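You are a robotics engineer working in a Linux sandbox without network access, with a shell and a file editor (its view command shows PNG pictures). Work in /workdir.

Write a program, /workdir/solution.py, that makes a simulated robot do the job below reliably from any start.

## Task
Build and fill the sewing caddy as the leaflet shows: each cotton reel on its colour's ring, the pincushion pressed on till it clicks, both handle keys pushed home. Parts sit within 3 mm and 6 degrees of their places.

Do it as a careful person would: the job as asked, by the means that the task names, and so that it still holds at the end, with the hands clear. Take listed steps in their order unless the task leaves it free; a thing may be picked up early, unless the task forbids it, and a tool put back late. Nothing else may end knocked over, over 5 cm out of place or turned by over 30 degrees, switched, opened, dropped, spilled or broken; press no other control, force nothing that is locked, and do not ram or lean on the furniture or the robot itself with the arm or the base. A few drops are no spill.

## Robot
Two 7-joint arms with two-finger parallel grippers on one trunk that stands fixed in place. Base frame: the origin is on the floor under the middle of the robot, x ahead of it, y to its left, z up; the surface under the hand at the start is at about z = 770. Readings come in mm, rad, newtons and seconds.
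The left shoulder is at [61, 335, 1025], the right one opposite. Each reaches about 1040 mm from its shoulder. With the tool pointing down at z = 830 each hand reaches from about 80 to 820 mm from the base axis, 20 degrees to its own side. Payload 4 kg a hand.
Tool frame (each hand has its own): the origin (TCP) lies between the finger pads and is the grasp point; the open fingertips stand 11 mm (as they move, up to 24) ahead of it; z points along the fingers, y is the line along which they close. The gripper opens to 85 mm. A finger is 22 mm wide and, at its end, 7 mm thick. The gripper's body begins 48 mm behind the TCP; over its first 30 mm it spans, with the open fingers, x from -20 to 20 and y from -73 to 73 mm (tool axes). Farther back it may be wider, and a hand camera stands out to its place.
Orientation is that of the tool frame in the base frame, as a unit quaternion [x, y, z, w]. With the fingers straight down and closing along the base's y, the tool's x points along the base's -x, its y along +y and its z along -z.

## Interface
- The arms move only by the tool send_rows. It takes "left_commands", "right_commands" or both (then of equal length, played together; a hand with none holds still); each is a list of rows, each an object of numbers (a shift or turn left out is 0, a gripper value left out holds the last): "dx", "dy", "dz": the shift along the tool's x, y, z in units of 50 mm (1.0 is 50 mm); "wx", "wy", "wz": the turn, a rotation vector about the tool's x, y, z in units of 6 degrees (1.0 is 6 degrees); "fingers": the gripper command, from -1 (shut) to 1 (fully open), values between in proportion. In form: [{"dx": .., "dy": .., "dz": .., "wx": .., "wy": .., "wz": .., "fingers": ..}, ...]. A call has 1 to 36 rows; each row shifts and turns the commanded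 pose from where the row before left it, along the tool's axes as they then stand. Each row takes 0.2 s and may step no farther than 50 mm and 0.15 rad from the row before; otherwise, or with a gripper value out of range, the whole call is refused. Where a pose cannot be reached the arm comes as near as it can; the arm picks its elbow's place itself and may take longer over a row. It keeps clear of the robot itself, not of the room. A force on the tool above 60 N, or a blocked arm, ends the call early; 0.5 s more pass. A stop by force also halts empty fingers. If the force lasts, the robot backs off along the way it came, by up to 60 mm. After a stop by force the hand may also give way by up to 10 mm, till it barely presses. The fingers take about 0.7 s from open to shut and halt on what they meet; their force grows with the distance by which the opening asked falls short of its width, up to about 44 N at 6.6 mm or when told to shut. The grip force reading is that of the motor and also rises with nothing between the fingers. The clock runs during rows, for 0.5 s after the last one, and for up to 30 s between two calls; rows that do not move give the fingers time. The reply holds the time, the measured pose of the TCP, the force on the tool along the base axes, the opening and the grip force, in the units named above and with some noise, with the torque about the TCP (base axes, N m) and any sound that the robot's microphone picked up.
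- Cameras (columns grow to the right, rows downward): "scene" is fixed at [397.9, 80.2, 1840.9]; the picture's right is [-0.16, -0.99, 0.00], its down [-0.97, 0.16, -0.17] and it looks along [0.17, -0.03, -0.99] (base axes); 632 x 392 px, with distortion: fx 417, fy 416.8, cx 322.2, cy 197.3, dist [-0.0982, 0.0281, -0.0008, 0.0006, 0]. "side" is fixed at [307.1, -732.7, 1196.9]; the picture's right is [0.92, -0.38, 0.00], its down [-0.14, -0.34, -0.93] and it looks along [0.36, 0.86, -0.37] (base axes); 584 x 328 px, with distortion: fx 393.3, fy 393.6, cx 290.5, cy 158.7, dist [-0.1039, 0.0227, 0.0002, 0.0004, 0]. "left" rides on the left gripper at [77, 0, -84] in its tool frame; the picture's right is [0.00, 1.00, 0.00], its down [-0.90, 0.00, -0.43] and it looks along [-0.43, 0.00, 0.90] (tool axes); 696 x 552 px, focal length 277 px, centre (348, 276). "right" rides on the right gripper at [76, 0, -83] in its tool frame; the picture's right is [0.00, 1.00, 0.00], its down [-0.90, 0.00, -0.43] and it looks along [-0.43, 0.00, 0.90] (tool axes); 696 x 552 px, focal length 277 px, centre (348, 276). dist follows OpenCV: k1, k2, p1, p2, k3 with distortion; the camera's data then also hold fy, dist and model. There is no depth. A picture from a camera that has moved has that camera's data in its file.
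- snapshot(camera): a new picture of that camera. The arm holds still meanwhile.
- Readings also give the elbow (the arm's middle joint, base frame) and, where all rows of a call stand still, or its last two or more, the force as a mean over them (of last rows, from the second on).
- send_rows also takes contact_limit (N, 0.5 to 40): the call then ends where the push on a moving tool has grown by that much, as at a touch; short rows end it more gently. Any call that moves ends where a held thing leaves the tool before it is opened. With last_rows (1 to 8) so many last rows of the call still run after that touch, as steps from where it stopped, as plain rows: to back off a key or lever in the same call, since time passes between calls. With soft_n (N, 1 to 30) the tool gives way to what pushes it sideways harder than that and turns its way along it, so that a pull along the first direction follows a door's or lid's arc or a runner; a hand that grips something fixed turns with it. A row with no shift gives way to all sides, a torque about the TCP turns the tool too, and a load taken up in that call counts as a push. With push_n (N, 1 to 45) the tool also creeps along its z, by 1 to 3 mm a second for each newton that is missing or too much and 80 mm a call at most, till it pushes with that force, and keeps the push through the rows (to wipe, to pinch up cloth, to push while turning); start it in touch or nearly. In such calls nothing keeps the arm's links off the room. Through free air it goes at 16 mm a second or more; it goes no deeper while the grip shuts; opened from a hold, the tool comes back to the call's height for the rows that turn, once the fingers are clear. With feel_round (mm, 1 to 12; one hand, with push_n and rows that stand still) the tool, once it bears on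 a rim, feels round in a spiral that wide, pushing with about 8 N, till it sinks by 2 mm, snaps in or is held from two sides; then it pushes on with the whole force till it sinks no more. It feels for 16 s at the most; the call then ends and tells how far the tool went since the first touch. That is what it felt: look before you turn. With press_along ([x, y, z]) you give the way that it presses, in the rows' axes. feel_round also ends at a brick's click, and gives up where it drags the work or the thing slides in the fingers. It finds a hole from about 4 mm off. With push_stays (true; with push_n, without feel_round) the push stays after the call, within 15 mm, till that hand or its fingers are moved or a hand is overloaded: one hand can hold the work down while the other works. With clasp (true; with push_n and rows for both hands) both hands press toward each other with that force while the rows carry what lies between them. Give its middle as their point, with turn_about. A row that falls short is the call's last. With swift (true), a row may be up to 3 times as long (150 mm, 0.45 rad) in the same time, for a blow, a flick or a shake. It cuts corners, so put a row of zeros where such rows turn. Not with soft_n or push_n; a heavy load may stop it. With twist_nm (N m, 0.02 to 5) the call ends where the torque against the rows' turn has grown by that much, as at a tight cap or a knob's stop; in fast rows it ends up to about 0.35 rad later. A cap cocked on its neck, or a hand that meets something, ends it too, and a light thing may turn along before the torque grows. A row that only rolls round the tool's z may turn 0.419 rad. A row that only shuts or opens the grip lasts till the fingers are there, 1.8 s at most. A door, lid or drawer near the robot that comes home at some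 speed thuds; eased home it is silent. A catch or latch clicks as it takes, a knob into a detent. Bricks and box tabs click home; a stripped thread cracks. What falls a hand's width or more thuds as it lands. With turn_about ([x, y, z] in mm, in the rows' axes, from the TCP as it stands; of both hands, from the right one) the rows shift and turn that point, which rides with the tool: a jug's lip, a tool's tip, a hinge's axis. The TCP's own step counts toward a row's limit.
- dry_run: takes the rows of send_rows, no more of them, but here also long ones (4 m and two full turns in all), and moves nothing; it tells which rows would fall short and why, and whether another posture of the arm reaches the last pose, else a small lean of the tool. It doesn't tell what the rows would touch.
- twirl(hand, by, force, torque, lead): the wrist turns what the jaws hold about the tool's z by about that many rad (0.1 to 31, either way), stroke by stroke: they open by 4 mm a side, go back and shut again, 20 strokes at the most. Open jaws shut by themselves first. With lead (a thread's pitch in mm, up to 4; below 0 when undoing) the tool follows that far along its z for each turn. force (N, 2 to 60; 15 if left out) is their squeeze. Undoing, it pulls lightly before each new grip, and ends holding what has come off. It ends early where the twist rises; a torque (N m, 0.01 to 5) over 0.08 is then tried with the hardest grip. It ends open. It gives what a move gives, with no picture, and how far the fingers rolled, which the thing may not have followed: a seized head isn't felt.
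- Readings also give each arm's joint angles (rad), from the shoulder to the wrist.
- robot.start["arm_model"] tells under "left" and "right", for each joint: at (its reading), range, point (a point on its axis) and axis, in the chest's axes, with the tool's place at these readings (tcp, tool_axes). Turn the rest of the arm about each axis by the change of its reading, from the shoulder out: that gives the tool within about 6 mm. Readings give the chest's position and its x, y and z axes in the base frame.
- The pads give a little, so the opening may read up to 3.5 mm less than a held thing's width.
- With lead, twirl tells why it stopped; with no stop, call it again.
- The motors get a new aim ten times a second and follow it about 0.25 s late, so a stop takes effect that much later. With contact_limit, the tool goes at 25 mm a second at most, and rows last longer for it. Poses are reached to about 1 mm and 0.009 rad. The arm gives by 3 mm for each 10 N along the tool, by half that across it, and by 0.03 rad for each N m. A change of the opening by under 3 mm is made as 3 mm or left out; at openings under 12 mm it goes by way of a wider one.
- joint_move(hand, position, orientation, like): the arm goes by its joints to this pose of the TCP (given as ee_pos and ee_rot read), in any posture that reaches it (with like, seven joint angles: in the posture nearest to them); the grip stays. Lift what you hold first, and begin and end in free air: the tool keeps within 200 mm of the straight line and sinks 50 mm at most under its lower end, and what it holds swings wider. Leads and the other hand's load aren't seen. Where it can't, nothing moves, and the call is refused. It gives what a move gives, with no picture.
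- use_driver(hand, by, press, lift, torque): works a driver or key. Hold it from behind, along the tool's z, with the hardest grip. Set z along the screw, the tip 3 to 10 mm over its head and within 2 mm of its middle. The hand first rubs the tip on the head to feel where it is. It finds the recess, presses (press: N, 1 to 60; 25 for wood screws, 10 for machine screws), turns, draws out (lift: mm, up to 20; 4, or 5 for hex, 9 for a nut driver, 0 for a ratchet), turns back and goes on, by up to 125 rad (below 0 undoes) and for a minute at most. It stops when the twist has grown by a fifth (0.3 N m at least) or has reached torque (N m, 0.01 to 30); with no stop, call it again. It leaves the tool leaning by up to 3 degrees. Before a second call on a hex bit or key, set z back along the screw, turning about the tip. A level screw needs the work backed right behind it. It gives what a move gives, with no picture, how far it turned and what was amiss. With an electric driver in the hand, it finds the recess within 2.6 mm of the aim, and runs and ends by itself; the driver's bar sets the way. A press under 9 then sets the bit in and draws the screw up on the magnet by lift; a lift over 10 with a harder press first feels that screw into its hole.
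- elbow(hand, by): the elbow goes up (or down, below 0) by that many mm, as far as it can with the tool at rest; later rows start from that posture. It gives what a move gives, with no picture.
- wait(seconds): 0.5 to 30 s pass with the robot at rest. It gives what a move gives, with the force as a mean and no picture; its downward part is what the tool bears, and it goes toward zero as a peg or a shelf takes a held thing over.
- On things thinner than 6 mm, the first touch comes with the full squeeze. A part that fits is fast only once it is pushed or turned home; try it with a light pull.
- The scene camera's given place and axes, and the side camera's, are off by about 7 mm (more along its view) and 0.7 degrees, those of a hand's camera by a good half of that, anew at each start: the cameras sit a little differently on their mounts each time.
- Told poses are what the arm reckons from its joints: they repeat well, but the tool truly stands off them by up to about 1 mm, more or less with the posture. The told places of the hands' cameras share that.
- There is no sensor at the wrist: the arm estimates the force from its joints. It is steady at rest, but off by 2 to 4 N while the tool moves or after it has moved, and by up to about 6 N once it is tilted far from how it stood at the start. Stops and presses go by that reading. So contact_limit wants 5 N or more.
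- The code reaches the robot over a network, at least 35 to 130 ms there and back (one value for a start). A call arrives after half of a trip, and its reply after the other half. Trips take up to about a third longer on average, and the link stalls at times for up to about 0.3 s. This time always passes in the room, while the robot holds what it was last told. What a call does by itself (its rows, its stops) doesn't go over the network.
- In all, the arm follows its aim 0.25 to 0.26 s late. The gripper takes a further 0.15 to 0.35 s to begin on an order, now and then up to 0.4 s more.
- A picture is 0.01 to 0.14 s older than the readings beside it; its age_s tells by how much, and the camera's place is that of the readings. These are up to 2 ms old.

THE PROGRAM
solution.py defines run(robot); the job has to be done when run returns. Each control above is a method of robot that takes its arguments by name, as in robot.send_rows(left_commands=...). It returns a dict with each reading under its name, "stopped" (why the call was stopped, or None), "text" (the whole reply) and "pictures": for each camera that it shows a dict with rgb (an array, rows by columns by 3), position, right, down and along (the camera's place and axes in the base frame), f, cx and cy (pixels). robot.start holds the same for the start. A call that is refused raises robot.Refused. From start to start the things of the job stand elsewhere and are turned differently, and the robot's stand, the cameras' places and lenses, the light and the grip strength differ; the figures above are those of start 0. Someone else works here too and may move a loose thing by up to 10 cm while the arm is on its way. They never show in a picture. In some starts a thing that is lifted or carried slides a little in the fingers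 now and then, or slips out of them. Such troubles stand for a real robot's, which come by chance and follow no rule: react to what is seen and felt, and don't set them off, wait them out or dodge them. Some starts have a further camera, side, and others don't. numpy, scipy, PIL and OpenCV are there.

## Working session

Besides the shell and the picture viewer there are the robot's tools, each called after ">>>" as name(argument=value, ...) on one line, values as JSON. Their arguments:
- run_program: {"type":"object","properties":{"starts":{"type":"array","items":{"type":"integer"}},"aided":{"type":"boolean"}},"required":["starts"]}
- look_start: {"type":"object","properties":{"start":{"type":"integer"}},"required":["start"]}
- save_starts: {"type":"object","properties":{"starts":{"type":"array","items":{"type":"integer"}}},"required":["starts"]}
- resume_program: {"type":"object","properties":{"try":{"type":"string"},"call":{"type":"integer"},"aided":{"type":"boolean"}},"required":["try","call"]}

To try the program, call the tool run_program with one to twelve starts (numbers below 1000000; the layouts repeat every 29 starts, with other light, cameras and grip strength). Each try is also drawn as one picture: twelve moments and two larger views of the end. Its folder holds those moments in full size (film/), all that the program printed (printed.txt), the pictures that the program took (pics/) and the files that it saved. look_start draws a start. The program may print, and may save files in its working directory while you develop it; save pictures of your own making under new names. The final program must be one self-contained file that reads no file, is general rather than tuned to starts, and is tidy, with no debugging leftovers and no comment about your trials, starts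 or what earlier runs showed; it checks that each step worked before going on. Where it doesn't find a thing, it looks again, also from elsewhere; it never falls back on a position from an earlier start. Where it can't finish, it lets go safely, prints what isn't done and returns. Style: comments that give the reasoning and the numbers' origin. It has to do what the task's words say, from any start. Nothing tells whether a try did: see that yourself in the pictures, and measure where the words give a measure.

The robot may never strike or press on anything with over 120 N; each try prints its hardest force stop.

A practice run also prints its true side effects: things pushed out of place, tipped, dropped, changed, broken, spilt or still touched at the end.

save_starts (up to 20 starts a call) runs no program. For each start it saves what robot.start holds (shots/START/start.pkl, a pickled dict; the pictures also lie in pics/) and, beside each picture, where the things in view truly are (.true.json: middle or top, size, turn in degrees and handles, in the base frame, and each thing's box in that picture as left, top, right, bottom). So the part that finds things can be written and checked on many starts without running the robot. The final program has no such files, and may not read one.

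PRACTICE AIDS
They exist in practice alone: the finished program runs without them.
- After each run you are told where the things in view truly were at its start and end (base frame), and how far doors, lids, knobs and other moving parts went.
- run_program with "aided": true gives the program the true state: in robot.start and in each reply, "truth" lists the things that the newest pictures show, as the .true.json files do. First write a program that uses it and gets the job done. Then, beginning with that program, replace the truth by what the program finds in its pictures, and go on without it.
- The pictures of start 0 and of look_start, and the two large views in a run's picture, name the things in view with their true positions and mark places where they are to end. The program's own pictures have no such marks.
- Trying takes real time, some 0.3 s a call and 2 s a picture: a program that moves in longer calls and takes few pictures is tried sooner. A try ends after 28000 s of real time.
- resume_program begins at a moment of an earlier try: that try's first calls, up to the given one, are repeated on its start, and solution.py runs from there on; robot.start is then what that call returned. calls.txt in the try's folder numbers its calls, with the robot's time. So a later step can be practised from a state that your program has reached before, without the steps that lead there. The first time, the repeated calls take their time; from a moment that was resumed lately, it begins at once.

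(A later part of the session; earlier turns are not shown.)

View /workdir/runs/023_start116039/film.png

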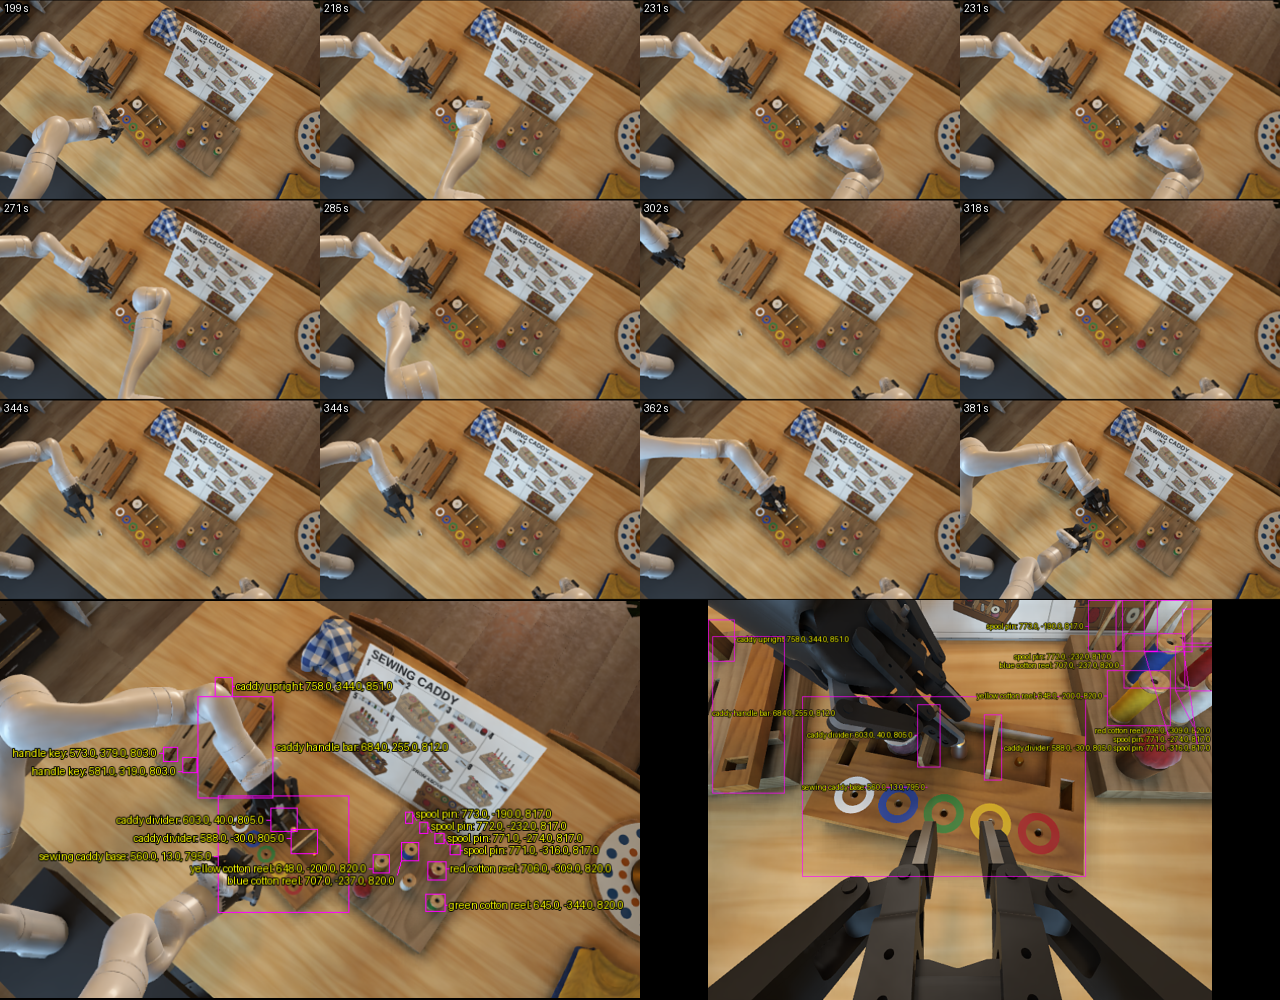

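```bash
cd /workdir; ./build.sh final; python3 tmp/lint.py; awk 'length>116 {print FILENAME": "FNR": "length}' solution.py; cat src/e_steps.py src/f_room.py | grep -v '#dev$'
```

```text
2180 solution.py
unused def run
undefined set()
solution.py: 1340: 120
solution.py: 1343: 118
solution.py: 1353: 120
solution.py: 1871: 117
# ---------------------------------------------------------------- the leaflet's steps

@dataclass(eq=False)
class Grasp:
    pose: np.ndarray    # of the tool, in the frame of what it holds
    width: float
    cost: float = 0.0
    low: float = math.inf    # the fingertips' height over the foot of what it holds
    play: float = 10.0       # how much wider than the part the fingers come down
    final: bool = True       # whether it will do for seating the part
    odd: bool = False        # the fingers will push the part about as they close


def grasps(headings, width, low, depth, at=(0, 0), cost=0.0, tilts=range(-40, 51, 5), **more):
    """Grasps with the fingertips' lowest corner at height low.

    The pads lie over the point at with the spot that is depth behind their tips.
    """
    found = []
    for heading, tilt in itertools.product(headings, tilts):
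        # A pad is 22 mm wide, so a tilt lowers one of its corners.
        height = low + depth * math.cos(math.radians(tilt)) + 11 * abs(math.sin(math.radians(tilt)))
        pose = tool(heading, tilt, (*at, height)) @ frame(z=depth - fingertip(width))
        found.append(Grasp(pose, width, cost, low, **more))
    return found


class Rest:
    """A way for a part to stand or lie on a flat top, and the grasps that it then offers."""

    def __init__(self, pose, period, offered, steady=True):
        self.pose = pose        # of the part, in a frame on that top
        self.period = period    # turned about the vertical by this much, it is the same again
        self.steady = steady    # whether it can be set down so
        self.alike = [inverse(pose) @ frame(yaw=yaw) @ pose for yaw in range(0, 360, period)]
        self.grasps = [replace(grasp, pose=inverse(pose) @ grasp.pose) for grasp in offered]


ROUND = 10    # the period of round things: fine enough to choose a heading for the hand


def standing(period, offered, steady=True):
    return Rest(frame(), period, offered, steady)


def fallen(shape, turn, period, low, across, spots=(0,), endwise=None):
    """The part turned over, with its middle above the origin.

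    It offers grasps across its y, where it is so wide, at the spots along its x.  Against a
    wall, a grasp from end to end may serve, or one with the fingers barely open.
    """
    pose = turn @ frame(*-shape.middle)
    pose[2, 3] -= carry(pose, shape.skin)[:, 2].min()
    corner = carry(pose, shape.skin).max(0)
    offers = [((0, 180), across, spot, abs(spot - spots[0]) / 20) for spot in spots]
    offers += [((90, -90), endwise, 0, 6)] if endwise else []
    offered = []
    for (headings, width, spot, cost), play in itertools.product(offers, (10, 4)):
        pad = np.array([(x, 0, fingertip(width) - back) for x in range(-11, 12) for back in range(12)])
        # A hand that leans one way as it takes the part and the other way as it lets go turns it
        # through a right angle.  Only a corner of each pad then touches, and must not miss.
        for grasp in grasps(headings, width, low, 3, (spot, 0), cost + 10 - play, range(-50, 61, 5), play=play):
            points = carry(grasp.pose, pad)
            touch, inner = points[points[:, 2] < corner[2]].mean(0), np.maximum(corner - 4, 0)
            inward = (np.clip(touch, -inner, inner) - touch) * [1, 1, 0]
            offered.append(replace(grasp, pose=shifted(grasp.pose, inward)))
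    return Rest(pose, period, offered)


@dataclass(eq=False)
class Kind:
    shape: Shape
    travel: float    # from where the part meets its hole or post to where it is home
    shorts: tuple    # how far before that it may be let go, if the fingers have no room
    rests: list      # as in the caddy first, then the fewer quarter turns from that the earlier


TOPPLED, UPSIDE_DOWN = frame(pitch=90), frame(pitch=180)
KINDS = {
    "divider": Kind(DIVIDER, 19, (0, 5, 10), [
        standing(180, grasps([90], 5, 21.5, 7) + grasps([90], 5, 21.5, 7, (0, -18), cost=3)
                 + grasps([0], 73, 21.5, 6, cost=8), steady=False),
        fallen(DIVIDER, TOPPLED, 180, 0.8, 73, (9, 0), 36)]),
    "ribbon spool": Kind(RIBBON, 30, (8, 12, 18), [
        standing(ROUND, grasps([0], 44.4, 10, 4)),
        fallen(RIBBON, TOPPLED, 180, 12, 44.4, (6, 0), 24)]),
    "thimble": Kind(THIMBLE, 15, (0, 4, 8), [
        standing(ROUND, grasps([0], 19, 4, 8)),
        fallen(THIMBLE, frame(pitch=96), 360, 1.5, 19, (0,), 23),
        fallen(THIMBLE, UPSIDE_DOWN, ROUND, 10, 20)]),
    "pincushion": Kind(CUSHION, 7.5, (0, 3), [
        standing(ROUND, grasps([0], 43, 18, 3)),
        fallen(CUSHION, TOPPLED, 360, 11, 43, (-2, -9), 43),
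        fallen(CUSHION, UPSIDE_DOWN, ROUND, 20, 43)]),
    "pin": Kind(PIN, 23.5, (0, 6, 12), [
        standing(ROUND, grasps([0], 6, 54, 14), steady=False),
        fallen(PIN, TOPPLED, 180, 0.5, 6, (26, 36, 14, 2))]),
    "reel": Kind(REEL, 61.5, (0, 15, 30), [
        standing(ROUND, grasps([0], 30, 30, 9) + grasps([0], 30, 37, 6, cost=3)),
        fallen(REEL, TOPPLED, 180, 5, 30, (20, 0), 52)]),
    "upright": Kind(UPRIGHT, 26, (0, 10), [
        standing(180, grasps([90], 12, 98, 14) + grasps([0], 32, 92, 12, cost=2)),
        fallen(UPRIGHT, TOPPLED, 360, 1.2, 32, (25, 0, -30, -62)),
        fallen(UPRIGHT, TOPPLED @ frame(yaw=90), 360, 6, 12, (25, 0, -30, -62))]),
    "handle bar": Kind(BAR, 31, (0,), [
        standing(180, grasps([0], 34, -4, 8) + grasps([0], 34, 1, 6, cost=2) + [
            grasp for x in (-138, -100, -50, 50, 100, 138)
            for grasp in grasps([0], 34, 1, 6, (x, 0), abs(x) / 10, (0, 15, 30), final=False)])]),
    "key": Kind(KEY, 24, (12, 15, 18), [
        standing(360, grasps([0, 180], 16, 2.5, 4, (-2, 0))),
        fallen(KEY, frame(pitch=-90), 360, 1.2, 16, (0, -4), 15),
        fallen(KEY, frame(roll=90), 360, 1.2, 15, (-12, -8)),
        fallen(KEY, frame(roll=-90), 360, 1.2, 15, (-12, -8)),
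        fallen(KEY, frame(roll=180), 360, 1.2, 16, (-12, -8))]),
}


class Part(Thing):
    """A part of the kit, with its seat: the pose in the base's frame in which it is home."""

    def __init__(self, name, rack, place, seat):
        self.kind = KINDS[name]
        super().__init__(name, self.kind.shape, place, rack)
        self.seat, self.rest = seat, self.kind.rests[0]
        self.done = False
        self.clicked = False
        self.berth = rack, place
        self.origin = None    # its pose and rest when a hand last went for it
        self.target = None    # where it is being carried
        self.attempts = 0     # how often it has been offered to its seat in the present grasp
        self.last = None      # where it was when it was lost
        self.phantoms = []    # places where it seemed to be, but no hand could take it
        self.tint = None      # a reel's colour

    def lose(self):
        """Its whereabouts are unknown from now on; its pose is where it was last."""
        self.put(self.pose, None)
        self.known = self.done = False

    def rolls(self):
        """Whether it lies on a round side."""
        return bool(self.shape.flanks) and abs(self.rest.pose[2, 2]) < 0.5

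    def pivot(self):
        """A frame in the part's middle whose z is up as the part rests."""
        pivot = inverse(self.rest.pose)
        pivot[:3, 3] = self.shape.middle
        return pivot

    def short_of(self, goal, short):
        """The pose so far before the goal: a key goes home along its shank, all else straight down."""
        return shifted(goal, -short * goal[:3, 0] if self.shape is KEY else short * UP)


def kit(reel_rack, wood_rack):
    """The leaflet's steps in their order, with each part where its rack has a place for it."""
    return [
        [Part("divider", wood_rack, frame(x, -5, -12), frame(side * SLOT_X, POST_Y, -19))
         for x, side in ((-10, 1), (-70, -1))],
        *[[Part(name, reel_rack, frame(x, -95), frame(post, POST_Y, POCKET_FLOOR))]
          for name, x, post in (("ribbon spool", 72, 71), ("thimble", 0, 0), ("pincushion", -72, -71))],
        [Part("pin", reel_rack, frame(42 * k, 100, -19), frame(x, RING_Y, -23.5))
         for k, x in zip(range(-2, 3), RING_X)],
        [Part("reel", reel_rack, frame(*place), frame(x, RING_Y))
         for place, x in zip(((0, -25), (-36, 35), (72, -25), (-72, -25), (36, 35)), RING_X)],
        [Part("upright", wood_rack, frame(x, 85, -20), frame(side * MORTISE_X, 0, -26))
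         for x, side in ((-10, 1), (-70, -1))],
        [Part("handle bar", wood_rack, frame(68, 0, 10, 90), frame(z=SHOULDER_Z))],
        # A key is home when its head meets the tenon: half a tenon and half a head before its middle.
        [Part("key", wood_rack, frame(x, -104, 0, 90), frame(yaw=yaw) @ frame(MORTISE_X - 14, 0, SHOULDER_Z + 12))
         for x, yaw in ((-10, 0), (-70, 180))]]


# ---------------------------------------------------------------- moving among the things

TABLE = 770.0    # the table's height as the task gives it
HOVER = 14.0     # how far over its hole or post a part is lined up


@dataclass
class Target:
    """The poses, all equally good, to which a part may be brought."""
    rest: Rest       # None if there is no telling how the part will come to lie
    goals: list
    hovers: list     # for each goal, where the last straight stretch begins
    shorts: tuple
    seated: bool
    margin: float = 1.2    # to be kept between the fingers and other things
    landings: dict = field(default_factory=dict)


@dataclass
class Landing:
    cost: float
    goal: np.ndarray
    hover: np.ndarray
    short: float


@dataclass
class Plan:
    cost: float
    arm: Arm
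    grasp: Grasp
    pick: np.ndarray    # the part's pose as the grasp takes it
    target: Target


def awkwardness(tool_pose):
    """Some tilt lets the hand's camera look straight down; much of it shortens the pads' contact."""
    tilt = tilt_of(tool_pose)
    return ((tilt - 12) / 20) ** 2 if -56 < tilt < 81 and abs(tool_pose[2, 1]) < 0.6 else math.inf


def detours(arm, start, goal):
    """Ways from start to goal, as their corners: straight, then over the top, then roundabout."""
    yield [start, goal]
    top = max(start[2, 3], goal[2, 3])

    def corner(pose, height, draw, aside=0.0):
        inward = unit((arm.shoulder - pose[:3, 3]) * [1, 1, 0])
        return shifted(pose, (top + height - pose[2, 3]) * UP + draw * inward + aside * np.cross(UP, inward))

    # Far out the arm can't rise much, so the way may also be drawn in toward the shoulder.
    for height in (0, 25, 50, 80, 110, 150, 200):
        for draws in ((0, 0), (60, 0), (0, 60), (60, 60), (160, 160)):
            yield [start, corner(start, height, draws[0]), corner(goal, height, draws[1]), goal]
    chance = np.random.default_rng(0)
    for _ in range(120):
        first, second = chance.uniform((-20, -10, -120), (160, 200, 120), (2, 3))
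        yield [start, corner(start, *first), corner(goal, *second), goal]


class Room:
    """What stands where, and the ways between."""

    def __init__(self, robot):
        self.robot = robot
        self.arms = Arm(robot, "left"), Arm(robot, "right")
        self.arms[0].other, self.arms[1].other = self.arms[::-1]
        self.base = Thing("base", BASE, frame(z=TABLE + 36))
        self.racks = (Thing("reel rack", REEL_RACK, frame(z=TABLE + 24)),
                      Thing("wood rack", WOOD_RACK, frame(z=TABLE + 26)))
        self.steps = kit(*self.racks)
        self.parts = sum(self.steps, [])
        self.fixed = Solids()
        self.at_first = [], []    # the first views, and the things as they stood then
        self.skins = {}

    @property
    def things(self):
        return [thing for thing in (self.base, *self.racks, *self.parts) if thing.known]

    def obstacles(self, *without):
        return self.fixed + solids_of(t for t in self.things if t not in without and t.parent not in self.arms)

    def hand_skin(self, opening):
        opening = min(round(opening), 85)
        if opening not in self.skins:
            self.skins[opening] = hand_solids(opening).skin(5.0)
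        return self.skins[opening]

    @staticmethod
    def apart(arm, pose, skin, other):
        """How far this arm, at that pose, stays from the other arm's solids."""
        _, wrist, elbow = arm.posture(pose)
        links = np.vstack([np.linspace(wrist[0], elbow[0], 8), np.linspace(elbow[0], arm.shoulder, 8)])
        # The robot itself keeps its links' axes about 150 mm apart.
        return min(other.gap(carry(pose, skin[::3]), 60), other.gap(links, 140) - 80)

    def route(self, arm, start, goal, skin, obstacles, other, strain=4, spare=0):
        """A way that keeps 12 mm and the spare from the things and 25 from the other arm, as legs, or None.

        Less will do near an end that has less room itself.  The joints' room may lack by strain.
        """
        ends = [obstacles.gap(carry(pose, skin)) for pose in (start, goal)]
        room = min(0, arm.room([start, goal]).min()) - strain
        near = min(25, *[self.apart(arm, pose, skin, other) - 5 for pose in (start, goal)])

        def clear(pose):
            need = min(12 + spare, *[min(gap, 3 + spare) + 0.3 * np.linalg.norm((pose - end)[:2, 3])
                                     for gap, end in zip(ends, (start, goal))])
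            return obstacles.gap(carry(pose, skin), 13 + spare) > need - 0.7

        for corners, other_way in itertools.product(detours(arm, start, goal), (False, True)):
            legs = list(zip(corners, corners[1:], [other_way] if len(corners) == 2 else [False, other_way, False]))
            poses = sum((between(a, b, 12, 5, turn) for a, b, turn in legs), [])
            if other_way and abs(wrap(heading_of(goal) - heading_of(start))) < 60 or arm.room(poses).min() < room:
                continue
            if all(map(clear, poses[::4] + poses)) \
                    and all(self.apart(arm, pose, skin, other) > near for pose in poses[::3]):
                return legs
        return None

    def drive(self, arm, goal, opening=None, may_clear=True):
        """Moves the hand to the goal, and returns whether it got there.  The other arm may have to step back."""
        skin = self.hand_skin(max(arm.width, opening or 0))
        if opening is not None:
            skin = np.vstack([skin, self.hand_skin(min(arm.width, opening))[::2]])
        if arm.load:
            skin = np.vstack([skin, carry(arm.load.local, arm.load.shape.skin)])

        def way(other):
            # A load may slide down in the fingers, so it gets spare room where that can be had.
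            # At worst a strained arm falls short, which does no harm.
            wishes = [(4, 9)] * bool(arm.load) + [(4, 0), (70, 0)]
            ways = (self.route(arm, arm.pose, goal, skin, self.obstacles(), other, *wish) for wish in wishes)
            return next(filter(None, ways), None)

        legs = way(Solids())
        if legs and not all(self.apart(arm, pose, skin, arm.other.solids()) > 25
                            for a, b, turn in legs for pose in between(a, b, 30, 12, turn)):
            if may_clear:
                self.make_way(arm)
            legs = way(arm.other.solids())
        if legs is None:
            raise Blocked(f"there is no clear way for the {arm.side} hand")
        poses = []
        for a, b, other_way in legs:
            if distance(a, b) > 1 or angle_between(a, b) > 0.2:
                # A row that stands still keeps the arm from cutting the corner.
                poses += between(a, b, 30 if arm.load else 45, 8, other_way) + [b]
        stopped = arm.follow(poses or [goal], opening)
        if stopped and stopped != OUT_OF_REACH:
            raise Trouble(f"the {arm.side} hand was stopped on its way: {stopped}")
        arm.raise_elbow()
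        return distance(arm.pose, goal) < 6 and angle_between(arm.pose, goal) < 3

    def travel(self, arm, goal, opening=None, may_clear=True):
        """Takes the hand to the goal, with a fresh start if it falls short or rolls over on the way."""
        try:
            if self.drive(arm, goal, opening, may_clear) and (arm.load or not arm.twisted()):
                return
            if may_clear:
                self.make_way(arm)
            if arm.twisted():
                self.withdraw(arm)
            if not self.drive(arm, goal, opening, may_clear):
                raise Blocked(f"the {arm.side} hand fell short of where it was to go")
        except Blocked:
            arm.balked.append(goal)
            raise

    def make_way(self, arm):
        """Withdraws the other arm; if this one hems it in, this one goes first."""
        try:
            self.withdraw(arm.other)
        except Blocked:
            self.withdraw(arm)
            self.withdraw(arm.other)

    def withdraw(self, arm):
        """Draws the arm back to its own side, above everything on the table."""
        goal = tool(12 * arm.outward, 0, arm.shoulder * [1, 1, 0] + (400, 100 * arm.outward, TABLE + 270))
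        if distance(arm.pose, goal) > 20 and not self.drive(arm, goal, may_clear=False):
            arm.move(shifted(arm.pose, (goal - arm.pose)[2, 3] * UP), step=30)
        # A move by the joints may sink by 50 mm, and the tallest part is 157 mm high.
        if (arm.twisted() or distance(arm.pose, goal) > 20) and arm.pose[2, 3] > TABLE + 220:
            arm.untwist(goal)

    def free(self, arm, pose, margin=15):
        """Whether the empty hand can be at this pose."""
        return arm.room(pose)[0] > 5 and self.obstacles().gap(carry(pose, self.hand_skin(85))) > margin

    def stance(self, arm, tools, raised, opening, obstacles, margin=1.2):
        """The best of the tool poses for this arm, as (cost, index), or None.

        The arm has to reach the raised pose that goes with it too, and to get away upward.
        """
        tools = np.array(tools)
        room = np.minimum(arm.room(tools), arm.room(raised))
        # The arm is most at ease well within its reach, its hand heading away from its shoulder.
        askew = np.array([wrap(heading_of(pose) - arm.bearing(pose[:3, 3])) for pose in tools])
        costs = np.maximum(45 - np.minimum(room, arm.room(frame(z=60) @ raised)), 0) / 9 + (askew / 70) ** 2
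        best, skin = None, self.hand_skin(opening)
        for k in np.argsort(costs):
            if best and costs[k] >= best[0]:
                break
            if room[k] < 0:
                continue
            gap = obstacles.gap(carry(tools[k], skin), 4)
            if gap > margin:
                gap = min(gap, *[obstacles.gap(carry(shifted(tools[k], z * UP), skin), 4) for z in (15, 35)])
            if gap > margin and not (best and best[0] < costs[k] + 4 - gap):
                best = costs[k] + 4 - gap, k
        return best

    def seating(self, part):
        """The part's seat as a target."""
        rest, travel = part.kind.rests[0], part.kind.travel
        goals = [self.base.pose @ part.seat @ turn for turn in rest.alike]
        back = travel + 5 if part.shape is KEY else travel
        hovers = [shifted(part.short_of(goal, back), HOVER * UP) for goal in goals]
        return Target(rest, goals, hovers, part.kind.shorts, True)

    def clearing(self, part, rest, shorts=(0, 3)):
        """The roomiest spots of bare table between the robot and the kit, as a target."""
        others = solids_of(thing for thing in self.things if thing is not part)
        # The table begins some 300 mm before the robot; both arms reach best in the middle.
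        spots = [np.array([x, y, TABLE]) for x in range(380, 620, 20) for y in range(-380, 381, 20)]
        spots.sort(key=lambda spot: 0.12 * math.hypot(spot[0] - 450, spot[1]) - others.gap(spot[None], 90))
        chosen = []
        for spot in spots:
            if len(chosen) < 3 and all(np.linalg.norm(spot - other) > 140 for other in chosen):
                chosen.append(spot)
        turns = range(0, 360, 30 if rest.period > ROUND else ROUND)
        goals = [frame(*spot, yaw=yaw) @ rest.pose for spot in chosen for yaw in turns]
        goals = [goal for goal in goals if others.gap(carry(goal, part.shape.skin)) > 12]
        return Target(rest, goals, [shifted(goal, 25 * UP) for goal in goals], shorts, False)

    def landing(self, arm, part, grasp, target):
        """How this arm best brings the part to the target in this grasp, or None."""
        if (arm, grasp) in target.landings:
            return target.landings[arm, grasp]
        landing, goals, hovers = None, target.goals, target.hovers
        for short in target.shorts if goals and awkwardness(goals[0] @ grasp.pose) < math.inf else ():
            ends = [part.short_of(goal, short) if target.seated else shifted(goal, short * UP) for goal in goals]
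            best = self.stance(arm, np.array(ends) @ grasp.pose, np.array(hovers) @ grasp.pose,
                               grasp.width + 6, self.obstacles(part), target.margin)
            if best:
                cost, k = best
                landing = Landing(cost + (short - target.shorts[0]) / 2, goals[k], hovers[k], short)
                break
        target.landings[arm, grasp] = landing
        return landing

    def footing(self, arm, grasp, picks, obstacles):
        """The best of a part's equal poses for this arm to take it in this grasp, as in stance."""
        # The fingertips may come right down to what the part lies on: they feel their way there.
        tools = frame(z=3) @ picks @ grasp.pose
        return self.stance(arm, tools, frame(z=35) @ tools, grasp.width + grasp.play, obstacles)

    def in_reach(self, part, pose, obstacles):
        """Whether any hand could take the part if it lay so."""
        picks = np.array([pose @ turn for turn in part.rest.alike])
        return any(self.footing(arm, grasp, picks, obstacles) for grasp in part.rest.grasps for arm in self.arms)

    def blocker(self, part):
        """The neighbour that has to go before any hand can take the part, or None."""
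        near = [other for other in self.parts if other.known and other is not part and other.parent != self.base]
        near.sort(key=lambda other: other.solids().gap(part.skin(), 200))
        for count in range(min(5, len(near) + 1)):
            if self.in_reach(part, part.pose, self.obstacles(part, *near[:count])):
                return near[count - 1] if count else None
        return None

    def way_out(self, part):
        """The level shift after which a hand can take the part, else one that gives it more room, or None."""
        obstacles, skin = self.obstacles(part), part.skin()
        # A tall part would tip over rather than slide.
        if part.parent or np.ptp(skin[:, 2]) > 55 or self.in_reach(part, part.pose, obstacles):
            return None
        # Only what stands beside it counts, not what it lies on.
        skin = skin[skin[:, 2] > skin[:, 2].min() + 5] if np.ptp(skin[:, 2]) > 8 else skin + 6 * UP
        across = unit(np.cross(part.pose[:3, 2], UP))
        ways = (across, -across) if part.rolls() else band((8, 0)) / 8
        room, better = obstacles.gap(skin), []
        for far in (5, 8, 16, 24, 36):
            shifts = [far * way for way in ways if all(
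                obstacles.gap(skin + share * far * way) > min(room, 1) - 0.7 for share in (0.25, 0.5, 0.75, 1))]
            for shift in sorted(shifts, key=lambda shift: -obstacles.gap(skin + shift))[:6]:
                if self.in_reach(part, shifted(part.pose, shift), obstacles):
                    return shift
                if obstacles.gap(skin + shift) > room + 1.5:
                    better.append(shift)
        return max(better, key=lambda shift: obstacles.gap(skin + shift), default=None)

    def odd_grasps(self, part):
        """Grasps wherever both fingers have room beside the part, however askew they are to it."""
        obstacles, ends = self.obstacles(part), self.hand_skin(0) - fingertip(0) * UP
        fingers = {side: ends[(ends[:, 2] > -40) & (side * ends[:, 1] > -0.01)] for side in (-1, 1)}
        for heading, tilt in itertools.product(range(0, 360, 15), (0, 20, 40, -25)):
            hand = tool(heading, tilt, part.middle())
            x, y, z = carry(inverse(hand), part.skin()).T
            for along, tip in itertools.product(np.arange(x.min(), x.max() + 3, 3), np.arange(z.min() + 4, z.max(), 2)):
                # The pads, 22 mm wide, have to cover the place where it is widest, or they squeeze it out.
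                passed, touched = y[np.abs(x - along) < 14], y[(np.abs(x - along) < 9.5) & (z < tip - 1)]
                if len(touched) < 4 or not max(np.ptp(passed) - 2.5, part.shape.thickness - 1) < np.ptp(touched) < 65:
                    continue
                flanks, width = {-1: passed.min(), 1: passed.max()}, np.ptp(touched)
                rooms = {side: obstacles.gap(carry(hand, finger + (along, flanks[side] + 1.5 * side, tip)), 6)
                         for side, finger in fingers.items()}
                held = box(along - 11, along + 11, *flanks.values(), tip - 12, tip - 1).at(hand)
                if min(rooms.values()) > 0.7 and obstacles.gap(held.skin(3), 1) > 0:
                    # Each finger comes down midway between the part and whatever is next to it.
                    first, last = (flanks[side] + side * (1.5 + rooms[side]) / 2 for side in (-1, 1))
                    pose = hand @ frame(along, (first + last) / 2, tip - fingertip(last - first))
                    cost = (width + abs(along)) / 5 + np.ptp(passed) - width - min(*rooms.values(), 3) - min(tip, 4) / 2
                    yield Grasp(inverse(part.pose) @ pose, width, cost, play=last - first - width, odd=True)

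    def plan_rescue(self, part):
        """A way to get the part to a clear spot in one of its odd grasps, or None."""
        rest = Rest(shifted(part.pose, -np.append(part.middle()[:2], part.skin()[:, 2].min())), 360, [])
        rest.grasps = list(self.odd_grasps(part))
        return self.plan(part, part.pose, rest, replace(self.clearing(part, rest, (3, 8, 15)), rest=None))

    def plan(self, part, pose, rest, target, routed=True):
        """The easiest way for one hand to take the part from this pose to the target, or None."""
        def least(grasp):
            return grasp.cost + awkwardness(pose @ grasp.pose) + awkwardness(target.goals[0] @ grasp.pose)

        obstacles, best = self.obstacles(part), None
        picks = np.array([pose @ turn for turn in rest.alike])
        for grasp, arm in itertools.product(sorted(rest.grasps, key=least) if target.goals else (), self.arms):
            if least(grasp) >= (best.cost if best else math.inf):
                break
            put = (grasp.final or not target.seated) and self.landing(arm, part, grasp, target)
            pick = put and self.footing(arm, grasp, picks, obstacles)
            if not pick or (best and best.cost <= least(grasp) + pick[0] + put.cost):
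                continue
            skin = np.vstack([self.hand_skin(grasp.width), carry(inverse(grasp.pose), part.shape.skin)])
            start = frame(z=38) @ picks[pick[1]] @ grasp.pose
            if not routed or self.route(arm, start, put.hover @ grasp.pose, skin, obstacles, Solids()):
                best = Plan(least(grasp) + pick[0] + put.cost, arm, grasp, picks[pick[1]], target)
                if not routed:
                    break
        return best

    def plan_relay(self, part):
        """A way to a clear spot where the part lies better for the rest of its way, or None."""
        seat, rests = self.seating(part), part.kind.rests
        targets = [self.clearing(part, rest) for rest in rests[:rests.index(part.rest) + 1] if rest.steady]
        for target in targets:
            good = [self.plan(part, goal, target.rest, seat, routed=False) for goal in target.goals]
            goals, hovers = (list(itertools.compress(poses, good)) for poses in (target.goals, target.hovers))
            plan = self.plan(part, part.pose, part.rest, Target(target.rest, goals, hovers, target.shorts, False))
            if plan:
                return plan
        return next(filter(None, (self.plan(part, part.pose, part.rest, target) for target in targets)), None)
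```

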